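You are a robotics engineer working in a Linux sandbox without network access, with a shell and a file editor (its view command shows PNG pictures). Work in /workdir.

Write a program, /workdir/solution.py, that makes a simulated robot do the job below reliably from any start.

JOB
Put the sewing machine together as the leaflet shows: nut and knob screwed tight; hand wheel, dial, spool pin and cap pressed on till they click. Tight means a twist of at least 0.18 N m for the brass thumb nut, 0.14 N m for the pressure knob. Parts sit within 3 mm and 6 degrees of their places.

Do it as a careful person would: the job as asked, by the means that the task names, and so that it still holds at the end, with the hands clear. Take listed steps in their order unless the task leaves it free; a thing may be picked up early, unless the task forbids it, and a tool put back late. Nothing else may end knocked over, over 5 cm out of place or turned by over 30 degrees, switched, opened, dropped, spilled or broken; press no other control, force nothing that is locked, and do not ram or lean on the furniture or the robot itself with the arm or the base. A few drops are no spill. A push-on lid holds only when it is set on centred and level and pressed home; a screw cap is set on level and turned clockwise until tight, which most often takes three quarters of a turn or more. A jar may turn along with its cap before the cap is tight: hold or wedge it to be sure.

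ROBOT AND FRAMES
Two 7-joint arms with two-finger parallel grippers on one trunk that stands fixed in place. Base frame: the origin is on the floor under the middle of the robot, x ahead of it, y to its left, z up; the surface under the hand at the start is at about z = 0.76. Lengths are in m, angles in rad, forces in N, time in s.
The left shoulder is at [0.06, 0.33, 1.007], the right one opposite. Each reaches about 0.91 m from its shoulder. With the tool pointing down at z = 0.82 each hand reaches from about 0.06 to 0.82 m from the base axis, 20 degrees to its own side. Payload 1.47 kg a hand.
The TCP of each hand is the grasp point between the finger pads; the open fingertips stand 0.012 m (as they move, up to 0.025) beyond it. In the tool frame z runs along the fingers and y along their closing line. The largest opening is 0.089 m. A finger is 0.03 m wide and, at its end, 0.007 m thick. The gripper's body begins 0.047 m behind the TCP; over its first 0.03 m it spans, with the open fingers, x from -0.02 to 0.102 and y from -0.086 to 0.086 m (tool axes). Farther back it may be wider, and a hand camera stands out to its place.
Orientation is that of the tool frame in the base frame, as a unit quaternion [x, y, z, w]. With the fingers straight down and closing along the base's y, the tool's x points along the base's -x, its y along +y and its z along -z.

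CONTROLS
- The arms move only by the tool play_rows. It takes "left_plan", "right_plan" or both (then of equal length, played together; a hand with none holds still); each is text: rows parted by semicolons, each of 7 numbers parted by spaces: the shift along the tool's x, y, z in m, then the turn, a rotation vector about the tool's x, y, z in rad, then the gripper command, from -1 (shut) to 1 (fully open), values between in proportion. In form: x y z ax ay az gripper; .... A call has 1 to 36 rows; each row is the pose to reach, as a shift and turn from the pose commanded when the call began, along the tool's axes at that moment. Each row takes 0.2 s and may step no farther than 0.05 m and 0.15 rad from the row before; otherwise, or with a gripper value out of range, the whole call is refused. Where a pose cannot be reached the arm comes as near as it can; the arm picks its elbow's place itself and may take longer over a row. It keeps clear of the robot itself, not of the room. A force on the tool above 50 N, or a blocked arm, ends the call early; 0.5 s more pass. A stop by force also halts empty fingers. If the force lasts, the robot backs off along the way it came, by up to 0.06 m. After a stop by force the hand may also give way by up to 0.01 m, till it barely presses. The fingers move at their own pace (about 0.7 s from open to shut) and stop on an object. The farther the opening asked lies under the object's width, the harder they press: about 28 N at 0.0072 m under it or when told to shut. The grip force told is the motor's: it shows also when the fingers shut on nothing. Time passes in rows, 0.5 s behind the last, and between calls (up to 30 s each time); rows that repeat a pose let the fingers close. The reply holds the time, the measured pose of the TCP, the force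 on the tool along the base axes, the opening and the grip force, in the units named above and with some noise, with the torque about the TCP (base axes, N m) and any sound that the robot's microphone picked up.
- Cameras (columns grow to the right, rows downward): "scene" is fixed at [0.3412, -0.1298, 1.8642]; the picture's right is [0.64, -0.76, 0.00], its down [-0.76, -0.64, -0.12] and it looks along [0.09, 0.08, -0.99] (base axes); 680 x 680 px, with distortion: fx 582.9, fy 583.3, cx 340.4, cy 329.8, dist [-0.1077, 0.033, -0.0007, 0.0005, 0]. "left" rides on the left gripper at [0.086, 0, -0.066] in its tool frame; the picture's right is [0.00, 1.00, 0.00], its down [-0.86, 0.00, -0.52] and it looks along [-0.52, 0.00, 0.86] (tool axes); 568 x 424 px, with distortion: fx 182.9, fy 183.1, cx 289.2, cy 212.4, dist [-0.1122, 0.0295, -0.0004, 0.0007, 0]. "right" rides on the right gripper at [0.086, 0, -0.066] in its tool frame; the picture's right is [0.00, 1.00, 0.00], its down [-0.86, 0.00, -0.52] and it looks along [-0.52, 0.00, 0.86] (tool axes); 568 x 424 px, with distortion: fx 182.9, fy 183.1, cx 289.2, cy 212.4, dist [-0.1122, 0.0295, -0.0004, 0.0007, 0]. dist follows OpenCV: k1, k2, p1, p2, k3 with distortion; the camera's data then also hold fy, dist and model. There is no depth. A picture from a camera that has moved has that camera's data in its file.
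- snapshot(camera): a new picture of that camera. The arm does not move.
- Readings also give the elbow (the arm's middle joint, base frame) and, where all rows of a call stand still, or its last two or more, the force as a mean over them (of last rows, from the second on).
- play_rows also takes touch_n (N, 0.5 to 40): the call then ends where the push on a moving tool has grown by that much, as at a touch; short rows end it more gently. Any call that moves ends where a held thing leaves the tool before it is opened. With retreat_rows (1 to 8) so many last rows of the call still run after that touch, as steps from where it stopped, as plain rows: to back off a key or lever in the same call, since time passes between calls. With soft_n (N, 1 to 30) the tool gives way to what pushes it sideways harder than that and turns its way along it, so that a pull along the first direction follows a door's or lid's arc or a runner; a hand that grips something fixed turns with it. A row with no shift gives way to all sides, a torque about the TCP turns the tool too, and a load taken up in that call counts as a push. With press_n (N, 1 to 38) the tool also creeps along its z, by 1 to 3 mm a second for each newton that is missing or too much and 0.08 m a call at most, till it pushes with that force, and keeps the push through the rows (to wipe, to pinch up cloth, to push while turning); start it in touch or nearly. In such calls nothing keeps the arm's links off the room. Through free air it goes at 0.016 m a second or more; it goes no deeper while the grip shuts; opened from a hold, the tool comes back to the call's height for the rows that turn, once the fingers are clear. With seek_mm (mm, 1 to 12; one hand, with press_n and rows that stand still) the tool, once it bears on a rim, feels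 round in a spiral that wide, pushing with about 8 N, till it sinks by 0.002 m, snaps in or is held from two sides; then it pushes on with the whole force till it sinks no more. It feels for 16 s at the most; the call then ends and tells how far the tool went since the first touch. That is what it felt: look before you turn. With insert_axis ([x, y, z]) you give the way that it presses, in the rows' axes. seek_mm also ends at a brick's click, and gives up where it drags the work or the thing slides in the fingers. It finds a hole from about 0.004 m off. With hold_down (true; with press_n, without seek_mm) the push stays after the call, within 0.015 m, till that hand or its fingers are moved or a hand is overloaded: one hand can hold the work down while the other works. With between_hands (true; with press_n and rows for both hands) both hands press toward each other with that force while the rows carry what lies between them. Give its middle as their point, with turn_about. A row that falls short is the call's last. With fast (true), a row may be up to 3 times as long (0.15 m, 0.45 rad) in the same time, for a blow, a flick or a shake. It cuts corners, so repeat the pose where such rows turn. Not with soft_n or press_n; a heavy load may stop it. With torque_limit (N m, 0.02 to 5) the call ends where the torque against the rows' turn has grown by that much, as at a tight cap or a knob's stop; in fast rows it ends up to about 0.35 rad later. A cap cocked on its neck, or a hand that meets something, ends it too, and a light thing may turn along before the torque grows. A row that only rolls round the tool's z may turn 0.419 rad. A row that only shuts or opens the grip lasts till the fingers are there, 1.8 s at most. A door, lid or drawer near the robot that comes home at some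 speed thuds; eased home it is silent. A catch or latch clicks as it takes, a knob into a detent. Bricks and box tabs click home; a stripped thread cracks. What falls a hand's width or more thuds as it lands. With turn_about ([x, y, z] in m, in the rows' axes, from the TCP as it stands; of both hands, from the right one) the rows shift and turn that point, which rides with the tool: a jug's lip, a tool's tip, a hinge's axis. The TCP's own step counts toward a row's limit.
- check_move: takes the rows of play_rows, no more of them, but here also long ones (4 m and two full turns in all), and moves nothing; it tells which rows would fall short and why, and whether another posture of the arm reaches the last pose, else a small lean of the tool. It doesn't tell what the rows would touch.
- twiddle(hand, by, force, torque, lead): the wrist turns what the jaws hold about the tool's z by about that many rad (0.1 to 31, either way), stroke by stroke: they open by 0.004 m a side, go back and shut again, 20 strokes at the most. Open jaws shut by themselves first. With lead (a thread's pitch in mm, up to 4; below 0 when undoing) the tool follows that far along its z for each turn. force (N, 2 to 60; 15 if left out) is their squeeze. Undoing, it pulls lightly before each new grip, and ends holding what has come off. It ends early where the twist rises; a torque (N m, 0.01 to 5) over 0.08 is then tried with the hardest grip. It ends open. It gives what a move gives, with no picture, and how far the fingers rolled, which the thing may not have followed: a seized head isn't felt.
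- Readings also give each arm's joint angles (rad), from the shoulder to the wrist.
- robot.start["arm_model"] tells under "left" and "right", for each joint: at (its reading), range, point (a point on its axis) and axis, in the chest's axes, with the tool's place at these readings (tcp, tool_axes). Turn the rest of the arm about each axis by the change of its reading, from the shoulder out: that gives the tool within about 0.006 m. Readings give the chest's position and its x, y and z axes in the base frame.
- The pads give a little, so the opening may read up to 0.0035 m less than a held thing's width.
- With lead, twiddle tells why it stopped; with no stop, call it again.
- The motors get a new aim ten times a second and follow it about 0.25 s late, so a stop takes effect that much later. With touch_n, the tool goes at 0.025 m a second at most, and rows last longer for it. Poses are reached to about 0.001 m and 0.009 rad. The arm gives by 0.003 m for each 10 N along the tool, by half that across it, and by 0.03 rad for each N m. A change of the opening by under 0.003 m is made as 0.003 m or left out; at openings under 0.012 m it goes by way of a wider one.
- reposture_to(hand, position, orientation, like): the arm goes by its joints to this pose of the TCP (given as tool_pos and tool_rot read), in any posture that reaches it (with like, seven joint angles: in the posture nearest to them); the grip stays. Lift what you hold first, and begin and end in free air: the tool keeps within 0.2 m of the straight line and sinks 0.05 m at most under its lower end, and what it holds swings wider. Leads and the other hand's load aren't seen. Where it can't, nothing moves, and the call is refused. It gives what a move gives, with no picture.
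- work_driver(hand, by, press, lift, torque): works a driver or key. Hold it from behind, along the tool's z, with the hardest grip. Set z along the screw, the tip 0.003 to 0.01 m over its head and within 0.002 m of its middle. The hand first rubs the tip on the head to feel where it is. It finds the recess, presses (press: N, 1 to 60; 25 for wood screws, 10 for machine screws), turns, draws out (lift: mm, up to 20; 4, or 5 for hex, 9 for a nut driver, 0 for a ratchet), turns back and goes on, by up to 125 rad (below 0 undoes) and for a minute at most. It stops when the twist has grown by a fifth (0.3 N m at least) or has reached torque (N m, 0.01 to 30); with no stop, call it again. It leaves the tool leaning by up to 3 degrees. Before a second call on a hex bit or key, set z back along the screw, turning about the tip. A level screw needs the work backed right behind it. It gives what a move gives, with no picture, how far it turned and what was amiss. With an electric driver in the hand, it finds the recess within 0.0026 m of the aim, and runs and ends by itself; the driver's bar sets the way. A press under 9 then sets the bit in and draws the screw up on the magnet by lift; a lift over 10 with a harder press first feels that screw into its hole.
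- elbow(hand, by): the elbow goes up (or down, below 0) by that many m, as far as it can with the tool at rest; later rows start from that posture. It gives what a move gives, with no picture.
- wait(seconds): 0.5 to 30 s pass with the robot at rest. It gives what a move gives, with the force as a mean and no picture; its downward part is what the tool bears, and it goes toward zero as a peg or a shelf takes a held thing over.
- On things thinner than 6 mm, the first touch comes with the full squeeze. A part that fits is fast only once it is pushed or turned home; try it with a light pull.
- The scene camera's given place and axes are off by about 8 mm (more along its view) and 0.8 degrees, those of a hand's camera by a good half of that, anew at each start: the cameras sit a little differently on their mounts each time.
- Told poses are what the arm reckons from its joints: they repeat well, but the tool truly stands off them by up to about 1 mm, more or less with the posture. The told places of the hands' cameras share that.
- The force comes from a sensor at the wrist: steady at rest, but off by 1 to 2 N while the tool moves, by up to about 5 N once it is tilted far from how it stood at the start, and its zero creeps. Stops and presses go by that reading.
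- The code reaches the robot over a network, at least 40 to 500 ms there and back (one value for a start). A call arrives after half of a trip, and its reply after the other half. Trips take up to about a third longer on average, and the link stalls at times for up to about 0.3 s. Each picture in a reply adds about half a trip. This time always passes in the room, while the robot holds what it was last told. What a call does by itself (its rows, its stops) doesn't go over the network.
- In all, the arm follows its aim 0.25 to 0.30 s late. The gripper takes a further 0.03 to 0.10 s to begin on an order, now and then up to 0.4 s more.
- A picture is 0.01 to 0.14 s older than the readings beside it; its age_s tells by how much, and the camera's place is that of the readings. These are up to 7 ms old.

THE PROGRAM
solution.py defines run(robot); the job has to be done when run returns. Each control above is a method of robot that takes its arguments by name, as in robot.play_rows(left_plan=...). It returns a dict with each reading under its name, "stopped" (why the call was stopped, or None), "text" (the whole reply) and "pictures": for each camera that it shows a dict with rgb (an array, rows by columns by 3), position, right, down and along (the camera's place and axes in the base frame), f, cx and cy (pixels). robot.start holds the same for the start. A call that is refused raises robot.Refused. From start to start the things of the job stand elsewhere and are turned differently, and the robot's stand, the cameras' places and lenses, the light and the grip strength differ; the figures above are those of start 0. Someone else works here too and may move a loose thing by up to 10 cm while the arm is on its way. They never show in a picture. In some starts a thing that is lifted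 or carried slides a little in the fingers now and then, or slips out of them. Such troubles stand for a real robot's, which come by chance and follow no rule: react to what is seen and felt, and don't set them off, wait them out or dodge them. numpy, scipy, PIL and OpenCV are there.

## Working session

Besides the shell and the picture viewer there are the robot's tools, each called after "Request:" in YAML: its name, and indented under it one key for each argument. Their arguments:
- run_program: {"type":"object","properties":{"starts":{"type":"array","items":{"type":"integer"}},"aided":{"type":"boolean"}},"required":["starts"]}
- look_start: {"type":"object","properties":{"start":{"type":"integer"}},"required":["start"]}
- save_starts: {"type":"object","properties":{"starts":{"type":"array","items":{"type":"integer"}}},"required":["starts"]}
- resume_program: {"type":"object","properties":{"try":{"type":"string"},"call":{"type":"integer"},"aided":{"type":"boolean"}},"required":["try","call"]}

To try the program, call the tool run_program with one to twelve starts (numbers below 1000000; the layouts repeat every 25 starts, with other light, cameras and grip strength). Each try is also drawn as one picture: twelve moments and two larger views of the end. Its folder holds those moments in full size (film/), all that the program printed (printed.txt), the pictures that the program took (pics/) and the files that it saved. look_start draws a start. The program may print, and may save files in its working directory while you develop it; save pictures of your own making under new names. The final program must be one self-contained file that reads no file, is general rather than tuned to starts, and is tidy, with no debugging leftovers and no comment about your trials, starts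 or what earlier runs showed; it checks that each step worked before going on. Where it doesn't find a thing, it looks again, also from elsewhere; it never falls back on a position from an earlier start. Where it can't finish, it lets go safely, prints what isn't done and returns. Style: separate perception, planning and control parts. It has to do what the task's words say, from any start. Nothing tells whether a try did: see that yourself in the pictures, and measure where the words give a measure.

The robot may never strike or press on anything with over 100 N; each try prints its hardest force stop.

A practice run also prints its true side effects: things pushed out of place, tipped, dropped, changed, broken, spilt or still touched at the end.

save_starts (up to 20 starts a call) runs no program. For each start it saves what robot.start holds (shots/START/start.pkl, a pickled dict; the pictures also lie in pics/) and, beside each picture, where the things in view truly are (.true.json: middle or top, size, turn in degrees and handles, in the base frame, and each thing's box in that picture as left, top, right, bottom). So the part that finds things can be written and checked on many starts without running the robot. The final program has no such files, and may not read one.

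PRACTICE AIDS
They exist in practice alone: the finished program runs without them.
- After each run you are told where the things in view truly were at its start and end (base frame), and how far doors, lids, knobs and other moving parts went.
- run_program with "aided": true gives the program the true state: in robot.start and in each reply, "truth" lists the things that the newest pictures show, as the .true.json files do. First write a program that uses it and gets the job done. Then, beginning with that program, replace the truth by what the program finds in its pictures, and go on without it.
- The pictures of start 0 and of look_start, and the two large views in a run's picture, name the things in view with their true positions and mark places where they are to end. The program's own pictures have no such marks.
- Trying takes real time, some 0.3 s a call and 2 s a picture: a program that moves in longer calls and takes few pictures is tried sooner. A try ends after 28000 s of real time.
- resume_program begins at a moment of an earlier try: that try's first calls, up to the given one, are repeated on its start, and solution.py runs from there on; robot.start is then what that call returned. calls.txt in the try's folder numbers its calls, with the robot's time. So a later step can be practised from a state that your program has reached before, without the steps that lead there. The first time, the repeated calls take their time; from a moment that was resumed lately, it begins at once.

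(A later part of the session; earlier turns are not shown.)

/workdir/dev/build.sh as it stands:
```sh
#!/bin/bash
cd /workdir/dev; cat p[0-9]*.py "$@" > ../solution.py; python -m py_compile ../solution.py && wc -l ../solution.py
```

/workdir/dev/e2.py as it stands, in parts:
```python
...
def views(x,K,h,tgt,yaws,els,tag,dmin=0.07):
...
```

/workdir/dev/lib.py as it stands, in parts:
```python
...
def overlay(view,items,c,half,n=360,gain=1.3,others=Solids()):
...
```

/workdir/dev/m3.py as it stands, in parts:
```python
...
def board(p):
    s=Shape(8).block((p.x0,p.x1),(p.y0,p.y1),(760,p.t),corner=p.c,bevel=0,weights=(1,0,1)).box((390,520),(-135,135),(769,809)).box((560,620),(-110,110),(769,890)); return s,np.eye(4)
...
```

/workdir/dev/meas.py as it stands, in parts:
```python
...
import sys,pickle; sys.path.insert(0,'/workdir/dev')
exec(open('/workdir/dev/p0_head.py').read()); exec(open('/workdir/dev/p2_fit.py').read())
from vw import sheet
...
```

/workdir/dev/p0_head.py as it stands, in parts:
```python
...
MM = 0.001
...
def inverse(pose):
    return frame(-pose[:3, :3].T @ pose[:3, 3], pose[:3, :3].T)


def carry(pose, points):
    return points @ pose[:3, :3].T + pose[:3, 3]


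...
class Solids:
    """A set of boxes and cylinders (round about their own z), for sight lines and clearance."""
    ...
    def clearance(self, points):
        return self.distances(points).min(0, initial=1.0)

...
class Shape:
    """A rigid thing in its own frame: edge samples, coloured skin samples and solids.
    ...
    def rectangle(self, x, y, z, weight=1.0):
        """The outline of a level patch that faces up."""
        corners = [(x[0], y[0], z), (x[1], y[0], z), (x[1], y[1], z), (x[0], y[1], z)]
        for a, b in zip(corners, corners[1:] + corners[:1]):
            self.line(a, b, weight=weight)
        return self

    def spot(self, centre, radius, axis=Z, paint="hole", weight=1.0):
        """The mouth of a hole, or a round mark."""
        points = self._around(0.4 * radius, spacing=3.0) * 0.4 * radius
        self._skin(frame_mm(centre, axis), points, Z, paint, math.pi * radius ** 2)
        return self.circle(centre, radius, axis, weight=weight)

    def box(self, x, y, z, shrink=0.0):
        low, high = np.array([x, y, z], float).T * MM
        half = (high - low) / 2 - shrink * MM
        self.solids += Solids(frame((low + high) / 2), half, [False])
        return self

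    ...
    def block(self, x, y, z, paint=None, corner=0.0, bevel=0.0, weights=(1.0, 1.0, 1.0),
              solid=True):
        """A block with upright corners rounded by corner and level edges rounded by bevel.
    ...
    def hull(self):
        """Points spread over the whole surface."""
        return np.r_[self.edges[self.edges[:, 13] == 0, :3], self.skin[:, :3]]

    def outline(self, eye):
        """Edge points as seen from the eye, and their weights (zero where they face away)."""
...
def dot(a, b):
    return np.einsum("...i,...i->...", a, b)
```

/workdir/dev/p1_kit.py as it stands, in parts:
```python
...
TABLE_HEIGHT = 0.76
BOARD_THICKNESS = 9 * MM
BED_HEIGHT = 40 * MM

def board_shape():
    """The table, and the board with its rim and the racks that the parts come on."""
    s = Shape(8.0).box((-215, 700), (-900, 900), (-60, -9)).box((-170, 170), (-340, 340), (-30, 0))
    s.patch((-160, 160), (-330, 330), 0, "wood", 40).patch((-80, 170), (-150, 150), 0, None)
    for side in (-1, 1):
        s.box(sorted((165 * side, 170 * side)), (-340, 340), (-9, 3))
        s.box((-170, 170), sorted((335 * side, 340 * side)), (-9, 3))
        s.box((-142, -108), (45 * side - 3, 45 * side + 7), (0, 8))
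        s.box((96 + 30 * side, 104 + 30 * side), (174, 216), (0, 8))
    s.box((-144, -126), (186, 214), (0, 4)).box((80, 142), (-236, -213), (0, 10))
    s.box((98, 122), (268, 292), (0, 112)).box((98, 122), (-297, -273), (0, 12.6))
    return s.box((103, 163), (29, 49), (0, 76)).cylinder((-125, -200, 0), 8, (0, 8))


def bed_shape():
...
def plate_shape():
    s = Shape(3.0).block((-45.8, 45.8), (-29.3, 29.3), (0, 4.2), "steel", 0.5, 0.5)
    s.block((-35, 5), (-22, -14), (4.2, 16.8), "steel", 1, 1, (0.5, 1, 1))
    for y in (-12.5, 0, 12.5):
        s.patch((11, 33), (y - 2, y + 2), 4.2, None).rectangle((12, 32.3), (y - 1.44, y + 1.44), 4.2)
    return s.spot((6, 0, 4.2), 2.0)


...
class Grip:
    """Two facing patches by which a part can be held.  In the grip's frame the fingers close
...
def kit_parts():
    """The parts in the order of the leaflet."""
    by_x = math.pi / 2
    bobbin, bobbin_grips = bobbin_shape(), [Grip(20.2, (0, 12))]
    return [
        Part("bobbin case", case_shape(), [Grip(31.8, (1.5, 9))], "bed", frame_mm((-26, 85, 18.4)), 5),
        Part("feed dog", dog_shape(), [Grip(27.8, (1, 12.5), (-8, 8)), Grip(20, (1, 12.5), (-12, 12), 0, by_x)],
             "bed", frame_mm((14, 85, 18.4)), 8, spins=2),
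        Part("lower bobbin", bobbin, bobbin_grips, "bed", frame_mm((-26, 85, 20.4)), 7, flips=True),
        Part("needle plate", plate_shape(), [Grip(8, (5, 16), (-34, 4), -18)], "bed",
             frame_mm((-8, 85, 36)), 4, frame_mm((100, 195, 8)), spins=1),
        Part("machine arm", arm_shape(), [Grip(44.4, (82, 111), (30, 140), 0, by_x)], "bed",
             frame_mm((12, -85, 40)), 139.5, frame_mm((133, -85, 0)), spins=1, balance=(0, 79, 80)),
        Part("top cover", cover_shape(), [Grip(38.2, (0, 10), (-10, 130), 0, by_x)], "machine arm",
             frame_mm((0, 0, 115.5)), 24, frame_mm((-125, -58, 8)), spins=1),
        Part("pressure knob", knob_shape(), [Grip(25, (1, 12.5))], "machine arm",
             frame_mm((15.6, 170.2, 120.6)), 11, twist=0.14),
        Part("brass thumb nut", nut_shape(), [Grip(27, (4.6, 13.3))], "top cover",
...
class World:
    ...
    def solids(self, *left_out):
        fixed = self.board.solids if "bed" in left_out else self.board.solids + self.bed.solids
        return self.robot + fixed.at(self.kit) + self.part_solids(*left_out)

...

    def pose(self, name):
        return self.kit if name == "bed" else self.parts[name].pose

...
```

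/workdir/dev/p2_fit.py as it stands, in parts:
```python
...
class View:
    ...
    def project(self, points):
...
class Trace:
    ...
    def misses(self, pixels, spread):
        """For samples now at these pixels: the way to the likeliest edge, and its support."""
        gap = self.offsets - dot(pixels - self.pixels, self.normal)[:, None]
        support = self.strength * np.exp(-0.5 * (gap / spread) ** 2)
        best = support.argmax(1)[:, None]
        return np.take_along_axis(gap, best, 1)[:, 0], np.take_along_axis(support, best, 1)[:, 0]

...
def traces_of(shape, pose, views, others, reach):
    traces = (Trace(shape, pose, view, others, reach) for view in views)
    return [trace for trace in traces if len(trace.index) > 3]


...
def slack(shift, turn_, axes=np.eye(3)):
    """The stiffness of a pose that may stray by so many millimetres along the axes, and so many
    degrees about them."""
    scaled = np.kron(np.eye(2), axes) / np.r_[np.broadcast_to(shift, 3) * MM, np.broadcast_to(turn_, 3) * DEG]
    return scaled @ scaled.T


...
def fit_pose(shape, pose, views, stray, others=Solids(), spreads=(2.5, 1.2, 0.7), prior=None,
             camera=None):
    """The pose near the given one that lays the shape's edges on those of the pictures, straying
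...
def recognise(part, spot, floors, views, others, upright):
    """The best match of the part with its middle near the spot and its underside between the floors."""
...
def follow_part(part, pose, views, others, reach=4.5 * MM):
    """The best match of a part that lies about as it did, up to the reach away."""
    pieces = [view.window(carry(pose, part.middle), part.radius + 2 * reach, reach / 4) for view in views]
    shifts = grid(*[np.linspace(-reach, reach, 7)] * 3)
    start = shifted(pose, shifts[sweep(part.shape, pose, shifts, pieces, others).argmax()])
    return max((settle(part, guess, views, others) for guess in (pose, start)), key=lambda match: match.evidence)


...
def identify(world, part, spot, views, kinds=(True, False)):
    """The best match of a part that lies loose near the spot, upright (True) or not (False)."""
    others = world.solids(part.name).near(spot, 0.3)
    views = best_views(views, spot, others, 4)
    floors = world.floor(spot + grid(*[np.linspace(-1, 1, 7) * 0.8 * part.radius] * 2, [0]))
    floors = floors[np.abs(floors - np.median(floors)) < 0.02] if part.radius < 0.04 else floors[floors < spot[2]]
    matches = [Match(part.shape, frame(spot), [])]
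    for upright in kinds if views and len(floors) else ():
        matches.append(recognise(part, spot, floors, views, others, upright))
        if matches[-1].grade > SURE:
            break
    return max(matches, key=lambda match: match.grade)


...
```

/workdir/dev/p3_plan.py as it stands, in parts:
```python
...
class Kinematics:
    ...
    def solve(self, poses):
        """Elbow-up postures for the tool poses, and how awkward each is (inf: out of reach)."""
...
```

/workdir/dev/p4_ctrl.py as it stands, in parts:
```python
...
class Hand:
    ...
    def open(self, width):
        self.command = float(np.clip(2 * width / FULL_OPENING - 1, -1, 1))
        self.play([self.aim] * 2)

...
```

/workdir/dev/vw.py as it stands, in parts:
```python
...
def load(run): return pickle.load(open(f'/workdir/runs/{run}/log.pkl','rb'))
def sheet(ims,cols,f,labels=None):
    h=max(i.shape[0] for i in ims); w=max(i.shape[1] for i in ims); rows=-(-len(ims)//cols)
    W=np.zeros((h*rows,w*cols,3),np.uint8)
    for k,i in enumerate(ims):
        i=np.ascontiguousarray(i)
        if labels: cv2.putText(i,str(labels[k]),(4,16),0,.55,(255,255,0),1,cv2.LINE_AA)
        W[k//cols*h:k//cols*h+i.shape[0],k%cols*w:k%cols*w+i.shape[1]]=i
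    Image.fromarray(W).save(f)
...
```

```bash
cd /workdir/runs/013_start3; grep -v '^$' printed.txt | cut -c1-220; ls *.pkl; tail -2 calls.txt; head -3 calls.txt
```

```text
[207 t0 c1] ===== top cover
[208 t448 c1] look the left hand did not get where it was sent
[212 t454 c2] examine top cover 2 0.82 0.74 0.98 1351.54 at [330.2   1.5 791.2] tilt 0.0 ERR [ 0.2 -0.5  1.2] true tilt 0
[212 t454 c2] misplacement top cover [-137.14   26.58 -146.51] 0.31
[212 t454 c3] plan left True 0.86 [ 0.   60.   26.65] [ 0.  0. 90.]
[216 t464 c3] hover 0.9 522.95 [-0.3  0.1 -0.   0.   0.  -0.1] at [330.1   1.6 791.2] tilt 0.0 ERR [ 0.1 -0.4  1.2] true tilt 0
[219 t470 c3] at grasp [-0.1 -0.2  0.  -0.4 -0.3 -0.1] [ 0.35 -0.06  0.08]
[220 t472 c3] shut 37.9 38.2 [ 0.38 -0.07  0.11] [-0.2 -0.2  0.  -0.4 -0.3 -0.1]
[221 t472 c3] gripped 0.88 464.6 [ 0.5  0.2 -0.1 -0.  -0.   0. ] at [330.3   1.8 791.1] tilt 0.0 ERR [ 0.3 -0.2  0.1] true tilt 0
[223 t474 c4] load 37.9 0.85 464.79 [-0.   0.   0.2 -0.  -0.1 -0. ] at [329.8   2.2 820.8] tilt 0.1 ERR [-0.2  0.2  0.8] true tilt 0
[225 t479 c4] load 37.9 0.79 464.81 [-0.1 -0.   0.1 -0.  -0.  -0. ] at [467.5 -24.9 973.7] tilt 0.2 ERR [0.5 0.1 0.7] true tilt 0
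[225 t479 c4] carrier 0.19 82.31 [-0.6 -1.7  0.   0.  -0.   0. ]
[226 t481 c4] above [ 0.1  0.7 -0.2 -0.3  0.1 -0.2] [ 0.12  0.03 -0.7 ]
[227 t483 c4] felt True 24.64 [ 0.2  0.8 24.6 -0.   0.2 -0.2] [ 0.1  1.5 -0.8]
[228 t485 c4] felt True 11.04 [ 0.6  1.  11.  -0.1  0.1 -0.4] [ 0.   1.3 -1. ]
[229 t487 c4] felt True 9.64 [ 0.   1.1  9.6 -0.4  0.2 -0.2] [-0.1  2.1  0.4]
[230 t488 c4] felt True 9.04 [ 0.2  1.1  9.  -0.5  0.1 -0.4] [ 0.6  1.  -0.9]
[231 t492 c4] seek -1.96 [ 1.2  2.2 -2.  -5.7 -0.3 -1.2] [0.07 2.29 4.06]
[237 t501 c5] examine top cover 2 0.87 0.82 1.0 1013.07 at [468.  -24.3 937.6] tilt 11.2 ERR [0.  0.7 0.6] true tilt 11
[237 t501 c5] misplacement top cover [ 0.71  0.77 -0.08] 11.24
[237 t501 c6] plan left True 1.25 [ 0.   56.   28.15] [ -0.  -0. -90.]
[241 t510 c6] hover 0.82 408.5 [-0.5 -0.6 -0.1 -0.   0.  -0. ] at [467.6 -24.9 937.4] tilt 11.2 ERR [-0.4  0.1  0.4] true tilt 11
[244 t515 c6] at grasp [-0.3  0.3  0.5  0.1 -0.2  0. ] [-0.24  0.6  -0.04]
[245 t517 c6] shut 37.9 38.2 [-0.19  0.71 -0.11] [-0.2  0.4  0.5  0.1 -0.2  0. ]
[246 t517 c6] gripped 0.81 331.84 [ 0.1 -0.1 -0.1 -0.1 -0.2  0.4] at [467.  -25.1 937.2] tilt 11.4 ERR [ 0.  -0.1  0.2] true tilt 11
[248 t519 c6] load 37.9 0.81 477.64 [ 0.1 -0.   0.2  0.2  0.2  0. ] at [467.1 -25.2 968.8] tilt 11.1 ERR [ 0.1 -0.2  0.8] true tilt 11
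[250 t522 c7] load 37.9 0.83 477.59 [-0.1  0.   0.  -0.3 -0.   0. ] at [467.7 -24.7 974.2] tilt 0.5 ERR [-0.3 -0.7  1.2] true tilt 0
[250 t522 c7] carrier 0.22 360.25 [ 0.2 -0.9 -0.  -0.  -0.  -0. ]
[251 t524 c7] above [ 0.3 -0.1  0.4  0.1  0.1 -0.2] [ 0.3  -0.08 -0.82]
[252 t528 c7] felt False -4.71 [ 0.1 -0.1 -4.7  0.2  0.  -0.2] [ 0.1 -0.1 -0.8]
[260 t543 c20] examine top cover 3 0.34 0.14 0.71 1626.45 at [472.4 -20.3 929.6] tilt 0.0 ERR [ 4.4  4.7 99.6] true tilt 5
[269 t596 c38] examine top cover 3 0.67 0.53 0.94 1078.78 at [268.2 -76.7 752.3] tilt 166.5 ERR [-199.8  -51.7  -77.7] true tilt 5
[269 t596 c38] misplacement top cover [-199.09  -51.57 -185.42] 179.5
[269 t596 c38] TROUBLE top cover there is no way to hold it
[277 t612 c40] examine top cover 3 0.66 0.51 0.97 1062.81 at [268.4 -76.8 752.7] tilt 165.7 ERR [-199.6  -51.8  -77.3] true tilt 5
[277 t612 c40] misplacement top cover [-198.89  -51.64 -184.95] 179.8
[277 t612 c40] TROUBLE top cover there is no way to hold it
[285 t629 c41] examine top cover 3 0.69 0.56 0.95 1073.19 at [268.2 -76.9 752. ] tilt 166.6 ERR [-199.8  -51.9  -78. ] true tilt 5
[285 t629 c41] misplacement top cover [-199.14  -51.83 -185.65] 179.59
[285 t629 c42] TROUBLE top cover there is no way to hold it
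[293 t646 c43] examine top cover 3 0.66 0.5 0.97 1062.81 at [268.4 -76.6 752.7] tilt 165.9 ERR [-199.6  -51.6  -77.3] true tilt 5
[293 t646 c43] misplacement top cover [-198.89  -51.47 -184.97] 179.78
[293 t646 c43] TROUBLE top cover there is no way to hold it
Traceback (most recent call last):
  File "solution.py", line 2119, in run
    debug('=====',part.name); a.install(part); save(part.name)
                              ~~~~~~~~~^^^^^^
  File "solution.py", line 2050, in install
    raise Trouble("no luck")
<run_path>.Trouble: no luck
views.pkl
293 645.9 s snapshot
294 647.9 s play_rows
1 7.6 s play_rows
2 12.0 s play_rows
3 15.2 s play_rows
```

View /workdir/runs/013_start3/film.png

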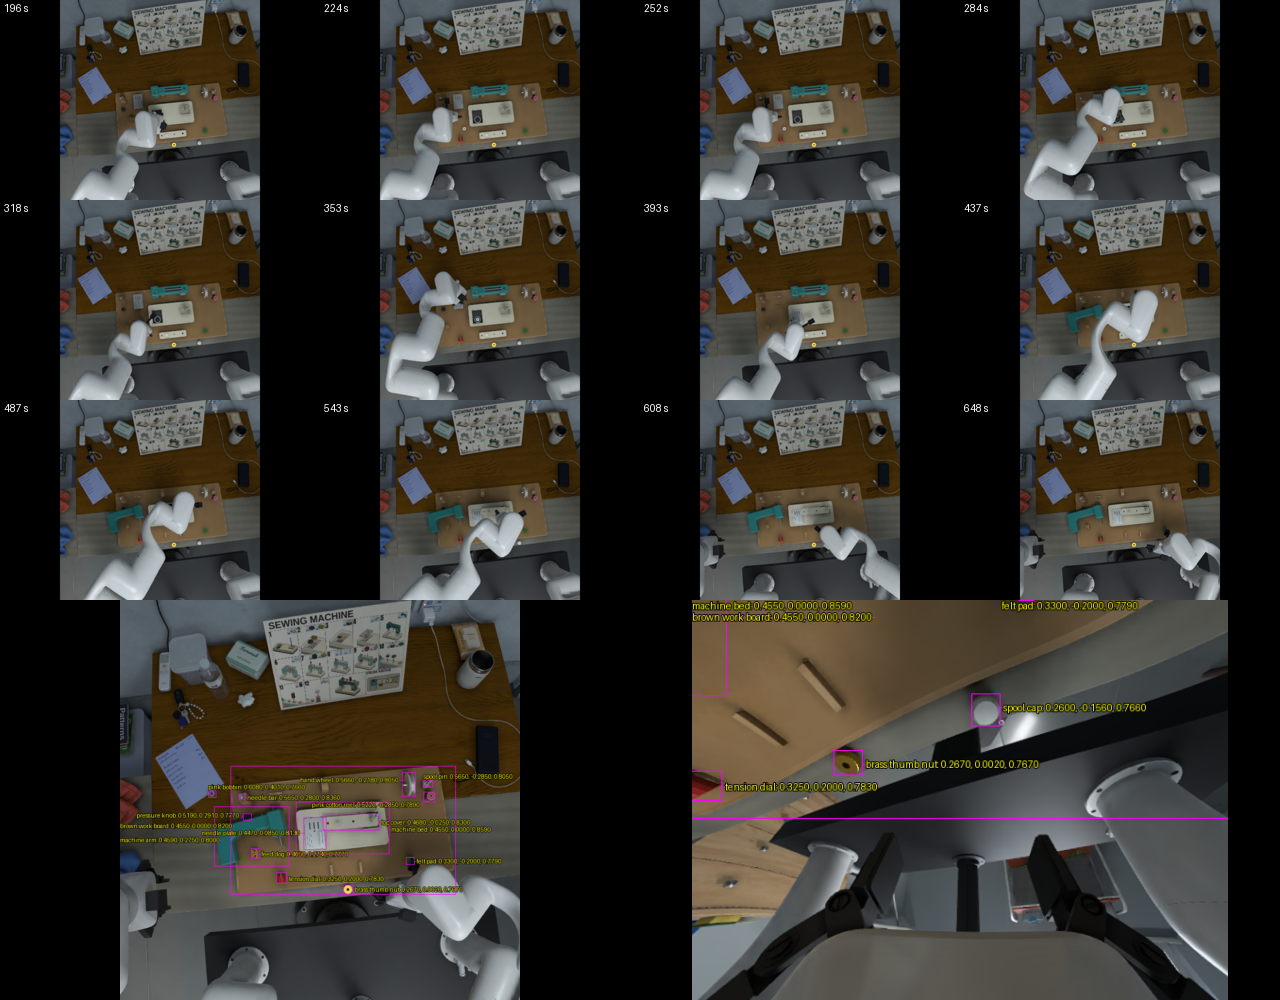

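```bash
cd /workdir/runs; paste 012_start3/calls.txt 013_start3/calls.txt | sed -n '79,122p;190,210p'
```

```text
79 191.2 s snapshot	79 191.2 s snapshot
80 196.0 s play_rows	80 196.0 s play_rows
81 196.3 s snapshot	81 196.3 s snapshot
82 198.9 s play_rows	82 198.9 s play_rows
83 199.2 s snapshot	83 199.2 s snapshot
84 204.5 s play_rows	84 204.5 s play_rows
85 205.8 s play_rows	85 205.8 s play_rows
86 206.1 s snapshot	86 206.1 s snapshot
87 211.4 s play_rows	87 211.4 s play_rows
88 211.7 s snapshot	88 211.7 s snapshot
89 216.9 s play_rows	89 216.9 s play_rows
90 221.6 s play_rows	90 221.6 s play_rows
91 223.8 s play_rows	91 223.8 s play_rows
92 224.0 s snapshot	92 224.0 s snapshot
93 225.5 s play_rows	93 225.5 s play_rows
94 228.1 s play_rows	94 228.1 s play_rows
95 229.3 s play_rows	95 229.3 s play_rows
96 230.9 s play_rows	96 230.9 s play_rows
97 231.2 s snapshot	97 231.2 s snapshot
98 233.1 s play_rows	98 233.2 s play_rows
99 234.5 s play_rows	99 234.4 s play_rows
100 235.9 s play_rows	100 235.8 s play_rows
101 238.2 s play_rows	101 238.2 s play_rows
102 238.5 s snapshot	102 238.4 s snapshot
103 243.7 s play_rows	103 243.6 s play_rows
104 243.9 s snapshot	104 243.9 s snapshot
105 247.2 s play_rows	105 247.2 s play_rows
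106 251.8 s play_rows	106 251.8 s play_rows
107 252.1 s snapshot	107 252.0 s snapshot
108 253.5 s play_rows	108 253.4 s play_rows
109 256.1 s play_rows	109 256.0 s play_rows
110 257.2 s play_rows	110 257.2 s play_rows
111 258.8 s play_rows	111 259.0 s play_rows
112 259.1 s snapshot	112 259.2 s snapshot
113 261.1 s play_rows	113 261.2 s play_rows
114 261.4 s snapshot	114 261.5 s snapshot
115 268.6 s play_rows	115 268.7 s play_rows
116 273.8 s play_rows	116 273.9 s play_rows
117 274.0 s snapshot	117 274.1 s snapshot
118 275.9 s play_rows	118 276.0 s play_rows
119 278.2 s play_rows	119 278.5 s play_rows
120 279.9 s play_rows	120 279.9 s play_rows
121 281.7 s play_rows	121 281.6 s play_rows
122 284.1 s play_rows	122 284.0 s play_rows
190 418.6 s play_rows	190 417.3 s play_rows
191 419.9 s play_rows	191 418.6 s play_rows
192 421.4 s play_rows	192 420.1 s play_rows
193 421.7 s snapshot	193 420.4 s snapshot
194 423.8 s play_rows	194 422.5 s play_rows
195 424.0 s snapshot	195 422.7 s snapshot
196 428.8 s play_rows	196 427.5 s play_rows
197 429.0 s snapshot	197 427.7 s snapshot
198 430.9 s play_rows	198 429.6 s play_rows
199 438.9 s play_rows	199 431.0 s play_rows
200 446.8 s play_rows	200 432.6 s play_rows
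201 448.2 s play_rows	201 433.9 s play_rows
202 449.7 s play_rows	202 435.4 s play_rows
203 451.4 s play_rows	203 437.2 s play_rows
204 453.6 s play_rows	204 439.3 s play_rows
205 453.9 s snapshot	205 439.6 s snapshot
206 458.6 s play_rows	206 444.3 s play_rows
207 458.9 s snapshot	207 444.6 s snapshot
	208 447.9 s play_rows
	209 450.1 s play_rows
	210 450.4 s snapshot
```

```bash
cd /workdir/dev; cat > /tmp/t11.py <<'EOF'
exec(open('/workdir/dev/lib.py').read())
import types
for n in ('_G','Proxy'): globals()[n]=type(n,(),{})
class U(pickle.Unpickler):
    def find_class(s,m,n): return globals()[n] if m in('<run_path>',) else super().find_class(m,n)
a,V=U(open('/workdir/runs/012_start3/views.pkl','rb')).load()
print([(v.n,v.load) for v in V])
w=a.world; p=w.parts['needle plate']
vs=[v for v in V if v.n in (155,157,160,178,180)]
print([v.n for v in vs])
pose=w.kit@p.rack; m=follow_part(p,pose,vs[:2],w.solids(p.name))
ims=[overlay(v,[(p.shape,m.pose if v.n<170 else p.pose)],carry(m.pose if v.n<170 else p.pose,np.array([-.015,-.018,.01])),.03,n=450) for v in vs]
sheet(ims,'/tmp/a.png',3)
EOF
grep -n "def sheet" -A8 vw.py; OMP_NUM_THREADS=1 python /tmp/t11.py
```

```text
4:def sheet(ims,cols,f,labels=None):
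5-    h=max(i.shape[0] for i in ims); w=max(i.shape[1] for i in ims); rows=-(-len(ims)//cols)
6-    W=np.zeros((h*rows,w*cols,3),np.uint8)
7-    for k,i in enumerate(ims):
8-        i=np.ascontiguousarray(i)
9-        if labels: cv2.putText(i,str(labels[k]),(4,16),0,.55,(255,255,0),1,cv2.LINE_AA)
10-        W[k//cols*h:k//cols*h+i.shape[0],k%cols*w:k%cols*w+i.shape[1]]=i
11-    Image.fromarray(W).save(f)
12-def pic(d): return d['pictures'][d['cam']]
[(83, None), (86, None), (88, None), (92, None), (97, None), (102, None), (104, None), (107, None), (112, None), (114, 'feed dog'), (117, 'feed dog'), (123, None), (125, None), (128, None), (130, None), (133, None), (136, None), (141, None), (143, 'lower bobbin'), (145, 'lower bobbin'), (151, None), (153, None), (155, None), (157, None), (160, None), (165, None), (167, 'needle plate'), (169, 'needle plate'), (178, None), (180, None), (182, None), (184, None), (188, None), (193, None), (195, 'machine arm'), (197, 'machine arm'), (205, None), (207, None)]
[155, 157, 160, 178, 180]Traceback (most recent call last):
  File "/tmp/t11.py", line 13, in <module>
    sheet(ims,'/tmp/a.png',3)
    ~~~~~^^^^^^^^^^^^^^^^^^^^
  File "/workdir/dev/vw.py", line 5, in sheet
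    h=max(i.shape[0] for i in ims); w=max(i.shape[1] for i in ims); rows=-(-len(ims)//cols)
                                                                           ~~~~~~~~~^^~~~~
TypeError: unsupported operand type(s) for //: 'int' and 'str'
```

```bash
cd /workdir/dev; cat >> lib.py <<'EOF'
for _n in ('_G','Proxy'): globals()[_n]=type(_n,(),{})
class _U(pickle.Unpickler):
    def find_class(s,m,n): return globals()[n] if m in('<run_path>',) else super().find_class(m,n)
def load_try(run,name='views.pkl'):
    a,V=_U(open(glob.glob(f'/workdir/runs/{run}*/{name}')[0],'rb')).load()
    for new in kit_parts():
        old=a.world.parts[new.name]; new.pose,new.fitted=old.pose,old.fitted; a.world.parts[new.name]=new
    a.world.board,a.world.bed=board_shape(),bed_shape()
    return a,({v.n:v for v in V} if name=='views.pkl' else V)
EOF
cat > /tmp/t11.py <<'EOF'
exec(open('/workdir/dev/lib.py').read())
a,V=load_try('012')
w=a.world; p=w.parts['needle plate']
vs=[V[n] for n in (155,157,160,165,178,180)]
pose=w.kit@p.rack; m=follow_part(p,pose,vs[:2],w.solids(p.name))
ims=[overlay(v,[(p.shape,m.pose if v.n<170 else p.pose)],carry(m.pose if v.n<170 else p.pose,np.array([-.015,-.018,.01])),.03,n=450) for v in vs]
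sheet(ims,3,'/tmp/a.png')
EOF
OMP_NUM_THREADS=1 python /tmp/t11.py
```

```text
(no output)
```

View /tmp/a.png

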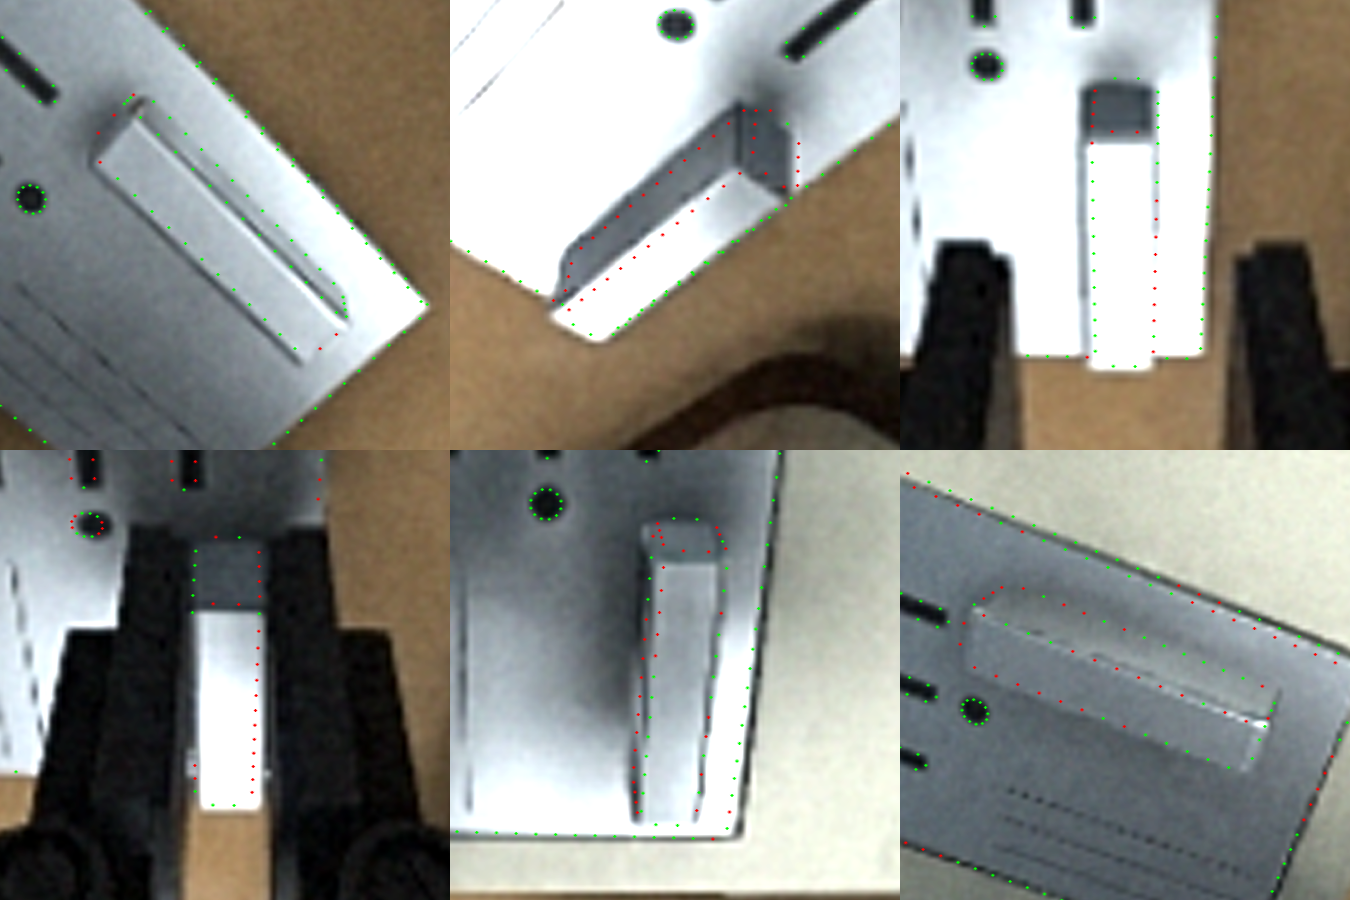

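```bash
cd /workdir/dev; cat >> lib.py <<'EOF'
def measure(build,params,items,others=Solids(),fitpose=True,rounds=(2.0,1.2,.7,.6)):
    """Gauss-Newton on shape parameters (mm). items: list of [pose, views]."""
    names=list(params); x=np.array([params[k] for k in names],float); x0=x.copy()
    for spread in rounds:
        for it in range(2):
            s=build(**dict(zip(names,x))); H=np.eye(len(x))/9; g=(x0-x)/9
            ds=[build(**dict(zip(names,x+1e-3*e))) for e in np.eye(len(x))]
            for item in items:
                if fitpose: item[0]=fit_pose(s,item[0],item[1],slack(1,1),others,(spread,))
                for t in traces_of(s,item[0],item[1],others,math.ceil(2.2*spread+.5)):
                    eye=carry(inverse(item[0]),t.view.eye)
                    J=np.array([dot(t.view.project(carry(item[0],d.outline(eye)[0][t.index]))-t.pixels,t.normal)/1e-3 if len(d.edges)==len(s.edges) else 0*t.weight for d in ds]).T
                    gap,sup=t.misses(t.pixels,spread); wt=t.weight*sup/.8
                    H+=J.T@(J*wt[:,None]); g+=J.T@(wt*gap)
            x+=np.linalg.solve(H,g)
    sd=np.sqrt(np.diag(np.linalg.inv(H)))
    print(', '.join(f'{k}={v:.2f}±{e:.2f}' for k,v,e in zip(names,x,sd))); return build(**dict(zip(names,x)))
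EOF
cat > /tmp/t11.py <<'EOF'
exec(open('/workdir/dev/lib.py').read())
a,V=load_try('012')
w=a.world; p=w.parts['needle plate']
vs=[V[n] for n in (155,157,160,165,178,180)]
pose=w.kit@p.rack; m=follow_part(p,pose,vs[:2],w.solids(p.name))
def build(X=45.8,Yy=29.3,h=4.2,x0=-35,x1=5,y0=-23,y1=-13,t0=-22,t1=-14,H=18.2):
    s = Shape(3.0).block((-X, X), (-Yy, Yy), (0, h), "steel", 0.5, 0.5)
    s.block((x0,x1), (y0,y1), (h, H-1), "steel", weights=(0.5, 1, 0))
    s.block((x0,x1), (t0,t1), (H-1, H), "steel", weights=(0, 0, 1))
    for y in (-12.5, 0, 12.5):
        s.rectangle((12, 32.3), (y - 1.44, y + 1.44), h)
    return s.spot((6, 0, h), 2.0)
it=[[m.pose,vs[:3]],[p.pose,vs[4:]]]
s=measure(build,dict(X=45.8,Yy=29.3,x0=-35,x1=5,y0=-23,y1=-13,t0=-22,t1=-14,H=18.2),it)
ims=[overlay(v,[(s,it[v.n>170][0])],carry(it[v.n>170][0],np.array([-.015,-.018,.01])),.03,n=400) for v in vs]
sheet(ims,3,'/tmp/a.png')
EOF
OMP_NUM_THREADS=1 python /tmp/t11.py
```

```text
X=45.53±0.03, Yy=29.03±0.02, x0=-35.09±0.15, x1=3.09±0.10, y0=-21.73±0.10, y1=-12.26±0.10, t0=-20.76±0.05, t1=-13.36±0.06, H=16.66±0.10
```

View /tmp/a.png

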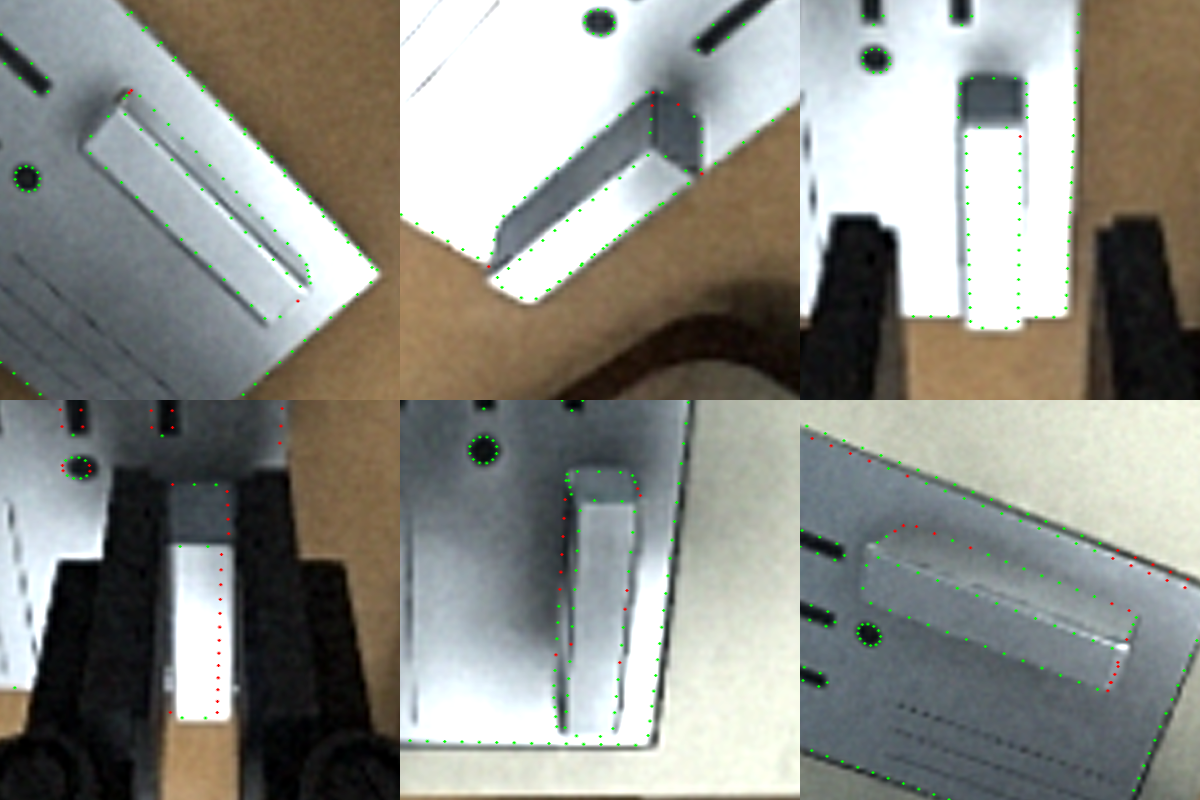

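```bash
cd /workdir/dev; python - <<'EOF'
s=open('p1_kit.py').read()
s=s.replace('''    s = Shape(3.0).block((-45.8, 45.8), (-29.3, 29.3), (0, 4.2), "steel", 0.5, 0.5)
    s.block((-35, 5), (-22, -14), (4.2, 16.8), "steel", 1, 1, (0.5, 1, 1))
''','''    s = Shape(3.0).block((-45.6, 45.6), (-29.1, 29.1), (0, 4.2), "steel", 0.5, 0.5)
    s.block((-35, 3), (-21.9, -12.1), (4.2, 15.7), "steel", weights=(0.5, 1, 0))
    s.block((-35, 3), (-20.7, -13.3), (15.7, 16.7), "steel", weights=(0, 0, 1))
''').replace("Grip(8, (5, 16), (-34, 4), -18)","Grip(10, (5, 15.5), (-34, 2), -17)")
s=s.replace('''    def pose(self, name):''','''    def allows(self, part, pose):
        """Whether a part could be there: over the table, and not sunk into it or the kit."""
        local = inverse(self.kit) @ pose
        return (carry(local, part.middle)[0] > TABLE_EDGE
                and self.board.solids.clearance(carry(local, part.hull[::5])).min() > -5 * MM)

    def pose(self, name):''')
s=s.replace("BOARD_THICKNESS = 9 * MM\n","TABLE_EDGE = -0.215\nBOARD_THICKNESS = 9 * MM\n")
s=s.replace("s = Shape(8.0).box((-215, 700)","s = Shape(8.0).box((TABLE_EDGE / MM, 700)")
open('p1_kit.py','w').write(s)
s=open('p2_fit.py').read()
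s=s.replace('''        matches.append(recognise(part, spot, floors, views, others, upright))
        if''','''        match = recognise(part, spot, floors, views, others, upright)
        matches += [match] * bool(world.allows(part, match.pose))
        if''')
open('p2_fit.py','w').write(s)
EOF
echo '{"until":null}' > cfg.json; ./build.sh q_dev.py
```

```text
2132 ../solution.py
```

Request:
run_program:
  starts: [28,29]
  aided: true

```text
start 28: the program ran to its end; ended at 285 s after 119 calls; force stops 0; side effects: none; picture: runs/014_start28/film.png
truly, at the start (base frame, m): feed dog middle [0.451, 0.24, 0.777], turned -90.0 degrees; bobbin case middle [0.474, 0.191, 0.773], turned -100.0 degrees; pink bobbin middle [0.383, 0.172, 0.775], turned 97.0 degrees; pink bobbin middle [0.608, 0.401, 0.766], turned 104.0 degrees; needle plate middle [0.555, 0.195, 0.785], turned -90.0 degrees; machine arm middle [0.588, -0.001, 0.834], turned -90.0 degrees; top cover middle [0.33, 0.002, 0.79], turned -90.0 degrees; needle bar middle [0.565, 0.28, 0.836], turned -90.0 degrees; felt pad middle [0.33, -0.2, 0.779], turned -90.0 degrees; pink cotton reel middle [0.522, -0.285, 0.789], turned 57.0 degrees; brass thumb nut middle [0.267, 0.002, 0.767], turned -101.0 degrees; pressure knob middle [0.514, 0.292, 0.777], turned 150.0 degrees; hand wheel middle [0.566, -0.218, 0.805], turned -180.0 degrees; tension dial middle [0.325, 0.2, 0.783], turned -90.0 degrees; spool pin middle [0.565, -0.285, 0.805], turned -90.0 degrees; spool cap middle [0.26, -0.156, 0.766], turned -101.0 degrees
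truly, at the end (base frame, m): feed dog middle [0.451, 0.24, 0.777], turned -90.0 degrees; bobbin case middle [0.427, 0.085, 0.794], turned 8.0 degrees; pink bobbin middle [0.383, 0.172, 0.775], turned 97.0 degrees; pink bobbin middle [0.608, 0.401, 0.766], turned 104.0 degrees; needle plate middle [0.555, 0.195, 0.785], turned -90.0 degrees; machine arm middle [0.588, -0.001, 0.834], turned -90.0 degrees; top cover middle [0.33, 0.002, 0.79], turned -90.0 degrees; needle bar middle [0.565, 0.28, 0.836], turned -90.0 degrees; felt pad middle [0.33, -0.2, 0.779], turned -90.0 degrees; pink cotton reel middle [0.522, -0.285, 0.789], turned 57.0 degrees; brass thumb nut middle [0.267, 0.002, 0.767], turned -101.0 degrees; pressure knob middle [0.514, 0.292, 0.777], turned 150.0 degrees; hand wheel middle [0.566, -0.218, 0.805], turned -180.0 degrees; tension dial middle [0.325, 0.2, 0.783], turned -90.0 degrees; spool pin middle [0.565, -0.285, 0.805], turned -90.0 degrees; spool cap middle [0.26, -0.156, 0.766], turned -101.0 degrees

start 29: the program ran to its end; ended at 999 s after 291 calls; force stops 0; side effects: none; picture: runs/014_start29/film.png
truly, at the start (base frame, m): feed dog middle [0.631, 0.287, 0.777], turned 100.0 degrees; bobbin case middle [0.476, 0.142, 0.773], turned -11.0 degrees; pink bobbin middle [0.327, 0.281, 0.771], turned -118.0 degrees; pink bobbin middle [0.328, 0.151, 0.771], turned -27.0 degrees; needle plate middle [0.605, 0.145, 0.785], turned -90.0 degrees; machine arm middle [0.638, -0.051, 0.834], turned -90.0 degrees; top cover middle [0.38, -0.048, 0.79], turned -90.0 degrees; needle bar middle [0.615, 0.23, 0.836], turned -90.0 degrees; felt pad middle [0.38, -0.25, 0.779], turned -90.0 degrees; pink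 cotton reel middle [0.367, -0.348, 0.789], turned 21.0 degrees; brass thumb nut middle [0.406, -0.176, 0.776], turned 149.0 degrees; pressure knob middle [0.561, 0.323, 0.768], turned 117.0 degrees; hand wheel middle [0.616, -0.268, 0.805], turned -180.0 degrees; tension dial middle [0.375, 0.15, 0.783], turned -90.0 degrees; spool pin middle [0.615, -0.335, 0.805], turned -90.0 degrees; spool cap middle [0.31, -0.099, 0.766], turned -153.0 degrees
truly, at the end (base frame, m): pink bobbin middle [0.327, 0.281, 0.77], turned -120.0 degrees; needle plate middle [0.497, 0.034, 0.813], turned -90.0 degrees; machine arm middle [0.519, -0.051, 0.874], turned -90.0 degrees; top cover middle [0.517, -0.074, 0.937], turned -90.0 degrees; needle bar middle [0.615, 0.23, 0.836], turned -90.0 degrees; felt pad middle [0.38, -0.25, 0.779], turned -90.0 degrees; pink cotton reel middle [0.367, -0.348, 0.789], turned 21.0 degrees; brass thumb nut middle [0.517, -0.135, 0.941], turned 79.0 degrees; pressure knob middle [0.534, 0.036, 0.937], turned 89.0 degrees; hand wheel middle [0.616, -0.268, 0.805], turned -180.0 degrees; tension dial middle [0.375, 0.15, 0.783], turned -90.0 degrees; spool pin middle [0.615, -0.335, 0.805], turned -90.0 degrees; spool cap middle [0.31, -0.099, 0.766], turned -153.0 degrees
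```

```bash
cd /workdir/runs/014_start28; grep -v '^$\|rack\|stock\|elbow' printed.txt | cut -c1-200 | head -60
```

```text
[16 t41 c9] cal0 right [455.08   0.65 769.82] [ 4.8 -2.  -4.   0.2  0.4  0.2]
[21 t57 c10] cal1 right [455.    0.7 769.6   0.1  -0.    0. ] [ 4.8 -2.2 -3.8  0.2  0.4  0.2] 0.83 0.93 [110.62 107.11  92.27]
[43 t98 c15] cal0 left [455.4   -0.87 768.71] [ 0.1 -1.4 -6.6 -0.2  0.3 -0.2]
[48 t112 c16] cal1 left [455.4  -0.8 767.9  -0.    0.1  -0.3] [ 0.2 -1.9 -6.  -0.2  0.3 -0.2] 0.79 0.95 [131.83 119.83 100.21]
[56 t123 c107] == checkpoint prepared
[56 t123 c107] ===== bobbin case
[60 t161 c108] examine bobbin case 2 0.76 0.79 0.78 531.36 at [474.2 191.5 774.3] tilt 0.0 ERR [0.2 0.5 1.3] true tilt 0
[60 t161 c108] misplacement bobbin case [ 45.17 105.91 -18.17] 0.05
[60 t161 c111] plan left True 7.19 [-0.01  0.   30.45] [0. 0. 0.]
[63 t171 c112] hover 0.72 214.11 [ 0.1 -0.3 -0.  -0.   0.  -0. ] at [474.3 191.2 774.3] tilt 0.0 ERR [0.3 0.2 1.3] true tilt 0
[66 t176 c112] at grasp [0.7 0.2 0.2 0.3 0.  0. ] [0.04 0.01 0.27]
[67 t178 c112] shut 31.5 31.8 [ 0.13 -0.03  0.13] [ 0.6  0.4  0.1 -0.   0.3 -0.1]
[68 t178 c112] gripped 0.67 228.48 [ 0.   0.6  0.   0.5 -0.8 -0. ] at [474.7 191.7 774.3] tilt 0.9 ERR [-0.3  0.7  0.3] true tilt 1
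[70 t180 c112] load 31.5 0.7 225.67 [-0.1  0.1  0.2  0.1  0.7 -0. ] at [474.1 191.8 809.2] tilt 0.7 ERR [0.1 0.8 0.2] true tilt 1
[72 t187 c113] load 31.5 0.77 226.14 [-0.1 -0.1  0.  -0.2  0.7  0. ] at [428.9  86.  809.5] tilt 0.8 ERR [-0.1  1.   0.5] true tilt 0
[72 t187 c113] carrier 0.91 1022.08 [ 0.2  0.   0.3 -0.   0.  -0.2]
[73 t189 c113] above [ 0.3  0.2 -0.1 -0.2 -0.1  0.2] [ 0.04 -0.11 -0.03]
[74 t191 c113] felt True -0.96 [ 0.2 -0.1 -1.  -0.2 -0.1  0.2] [0.  0.1 0.4]
[83 t210 c115] examine bobbin case 3 0.8 0.73 0.97 765.64 at [427.   85.6 795. ] tilt 10.4 ERR [-0.   0.6  1. ] true tilt 11
[83 t210 c115] misplacement bobbin case [-2.03  0.    2.45] 10.5
[83 t210 c116] TROUBLE bobbin case there is no way to hold it
[92 t231 c118] examine bobbin case 3 0.84 0.78 0.98 754.66 at [426.8  85.7 794.8] tilt 9.2 ERR [-0.2  0.7  0.8] true tilt 11
[92 t231 c118] misplacement bobbin case [-2.21  0.1   2.23] 9.26
[92 t231 c120] TROUBLE bobbin case there is no way to hold it
[100 t247 c121] examine bobbin case 3 0.8 0.74 0.97 752.91 at [427.   85.6 794.6] tilt 10.3 ERR [0.  0.6 0.6] true tilt 11
[100 t247 c121] misplacement bobbin case [-1.97  0.01  2.13] 10.34
[100 t247 c123] TROUBLE bobbin case there is no way to hold it
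[109 t265 c124] examine bobbin case 3 0.82 0.77 0.98 753.27 at [426.9  85.7 795. ] tilt 10.6 ERR [-0.1  0.7  1. ] true tilt 11
[109 t265 c124] misplacement bobbin case [-2.11  0.11  2.51] 10.65
[109 t265 c126] TROUBLE bobbin case there is no way to hold it
[117 t281 c127] examine bobbin case 3 0.8 0.72 0.98 728.22 at [427.2  85.5 794.4] tilt 11.5 ERR [0.2 0.5 0.4] true tilt 11
[117 t281 c127] misplacement bobbin case [-1.78 -0.12  1.9 ] 11.5
[117 t281 c128] TROUBLE bobbin case there is no way to hold it
Traceback (most recent call last):
  File "solution.py", line 2128, in run
    debug('=====',part.name); a.install(part); save(part.name)
                              ~~~~~~~~~^^^^^^
  File "solution.py", line 2059, in install
    raise Trouble("no luck")
<run_path>.Trouble: no luck
```

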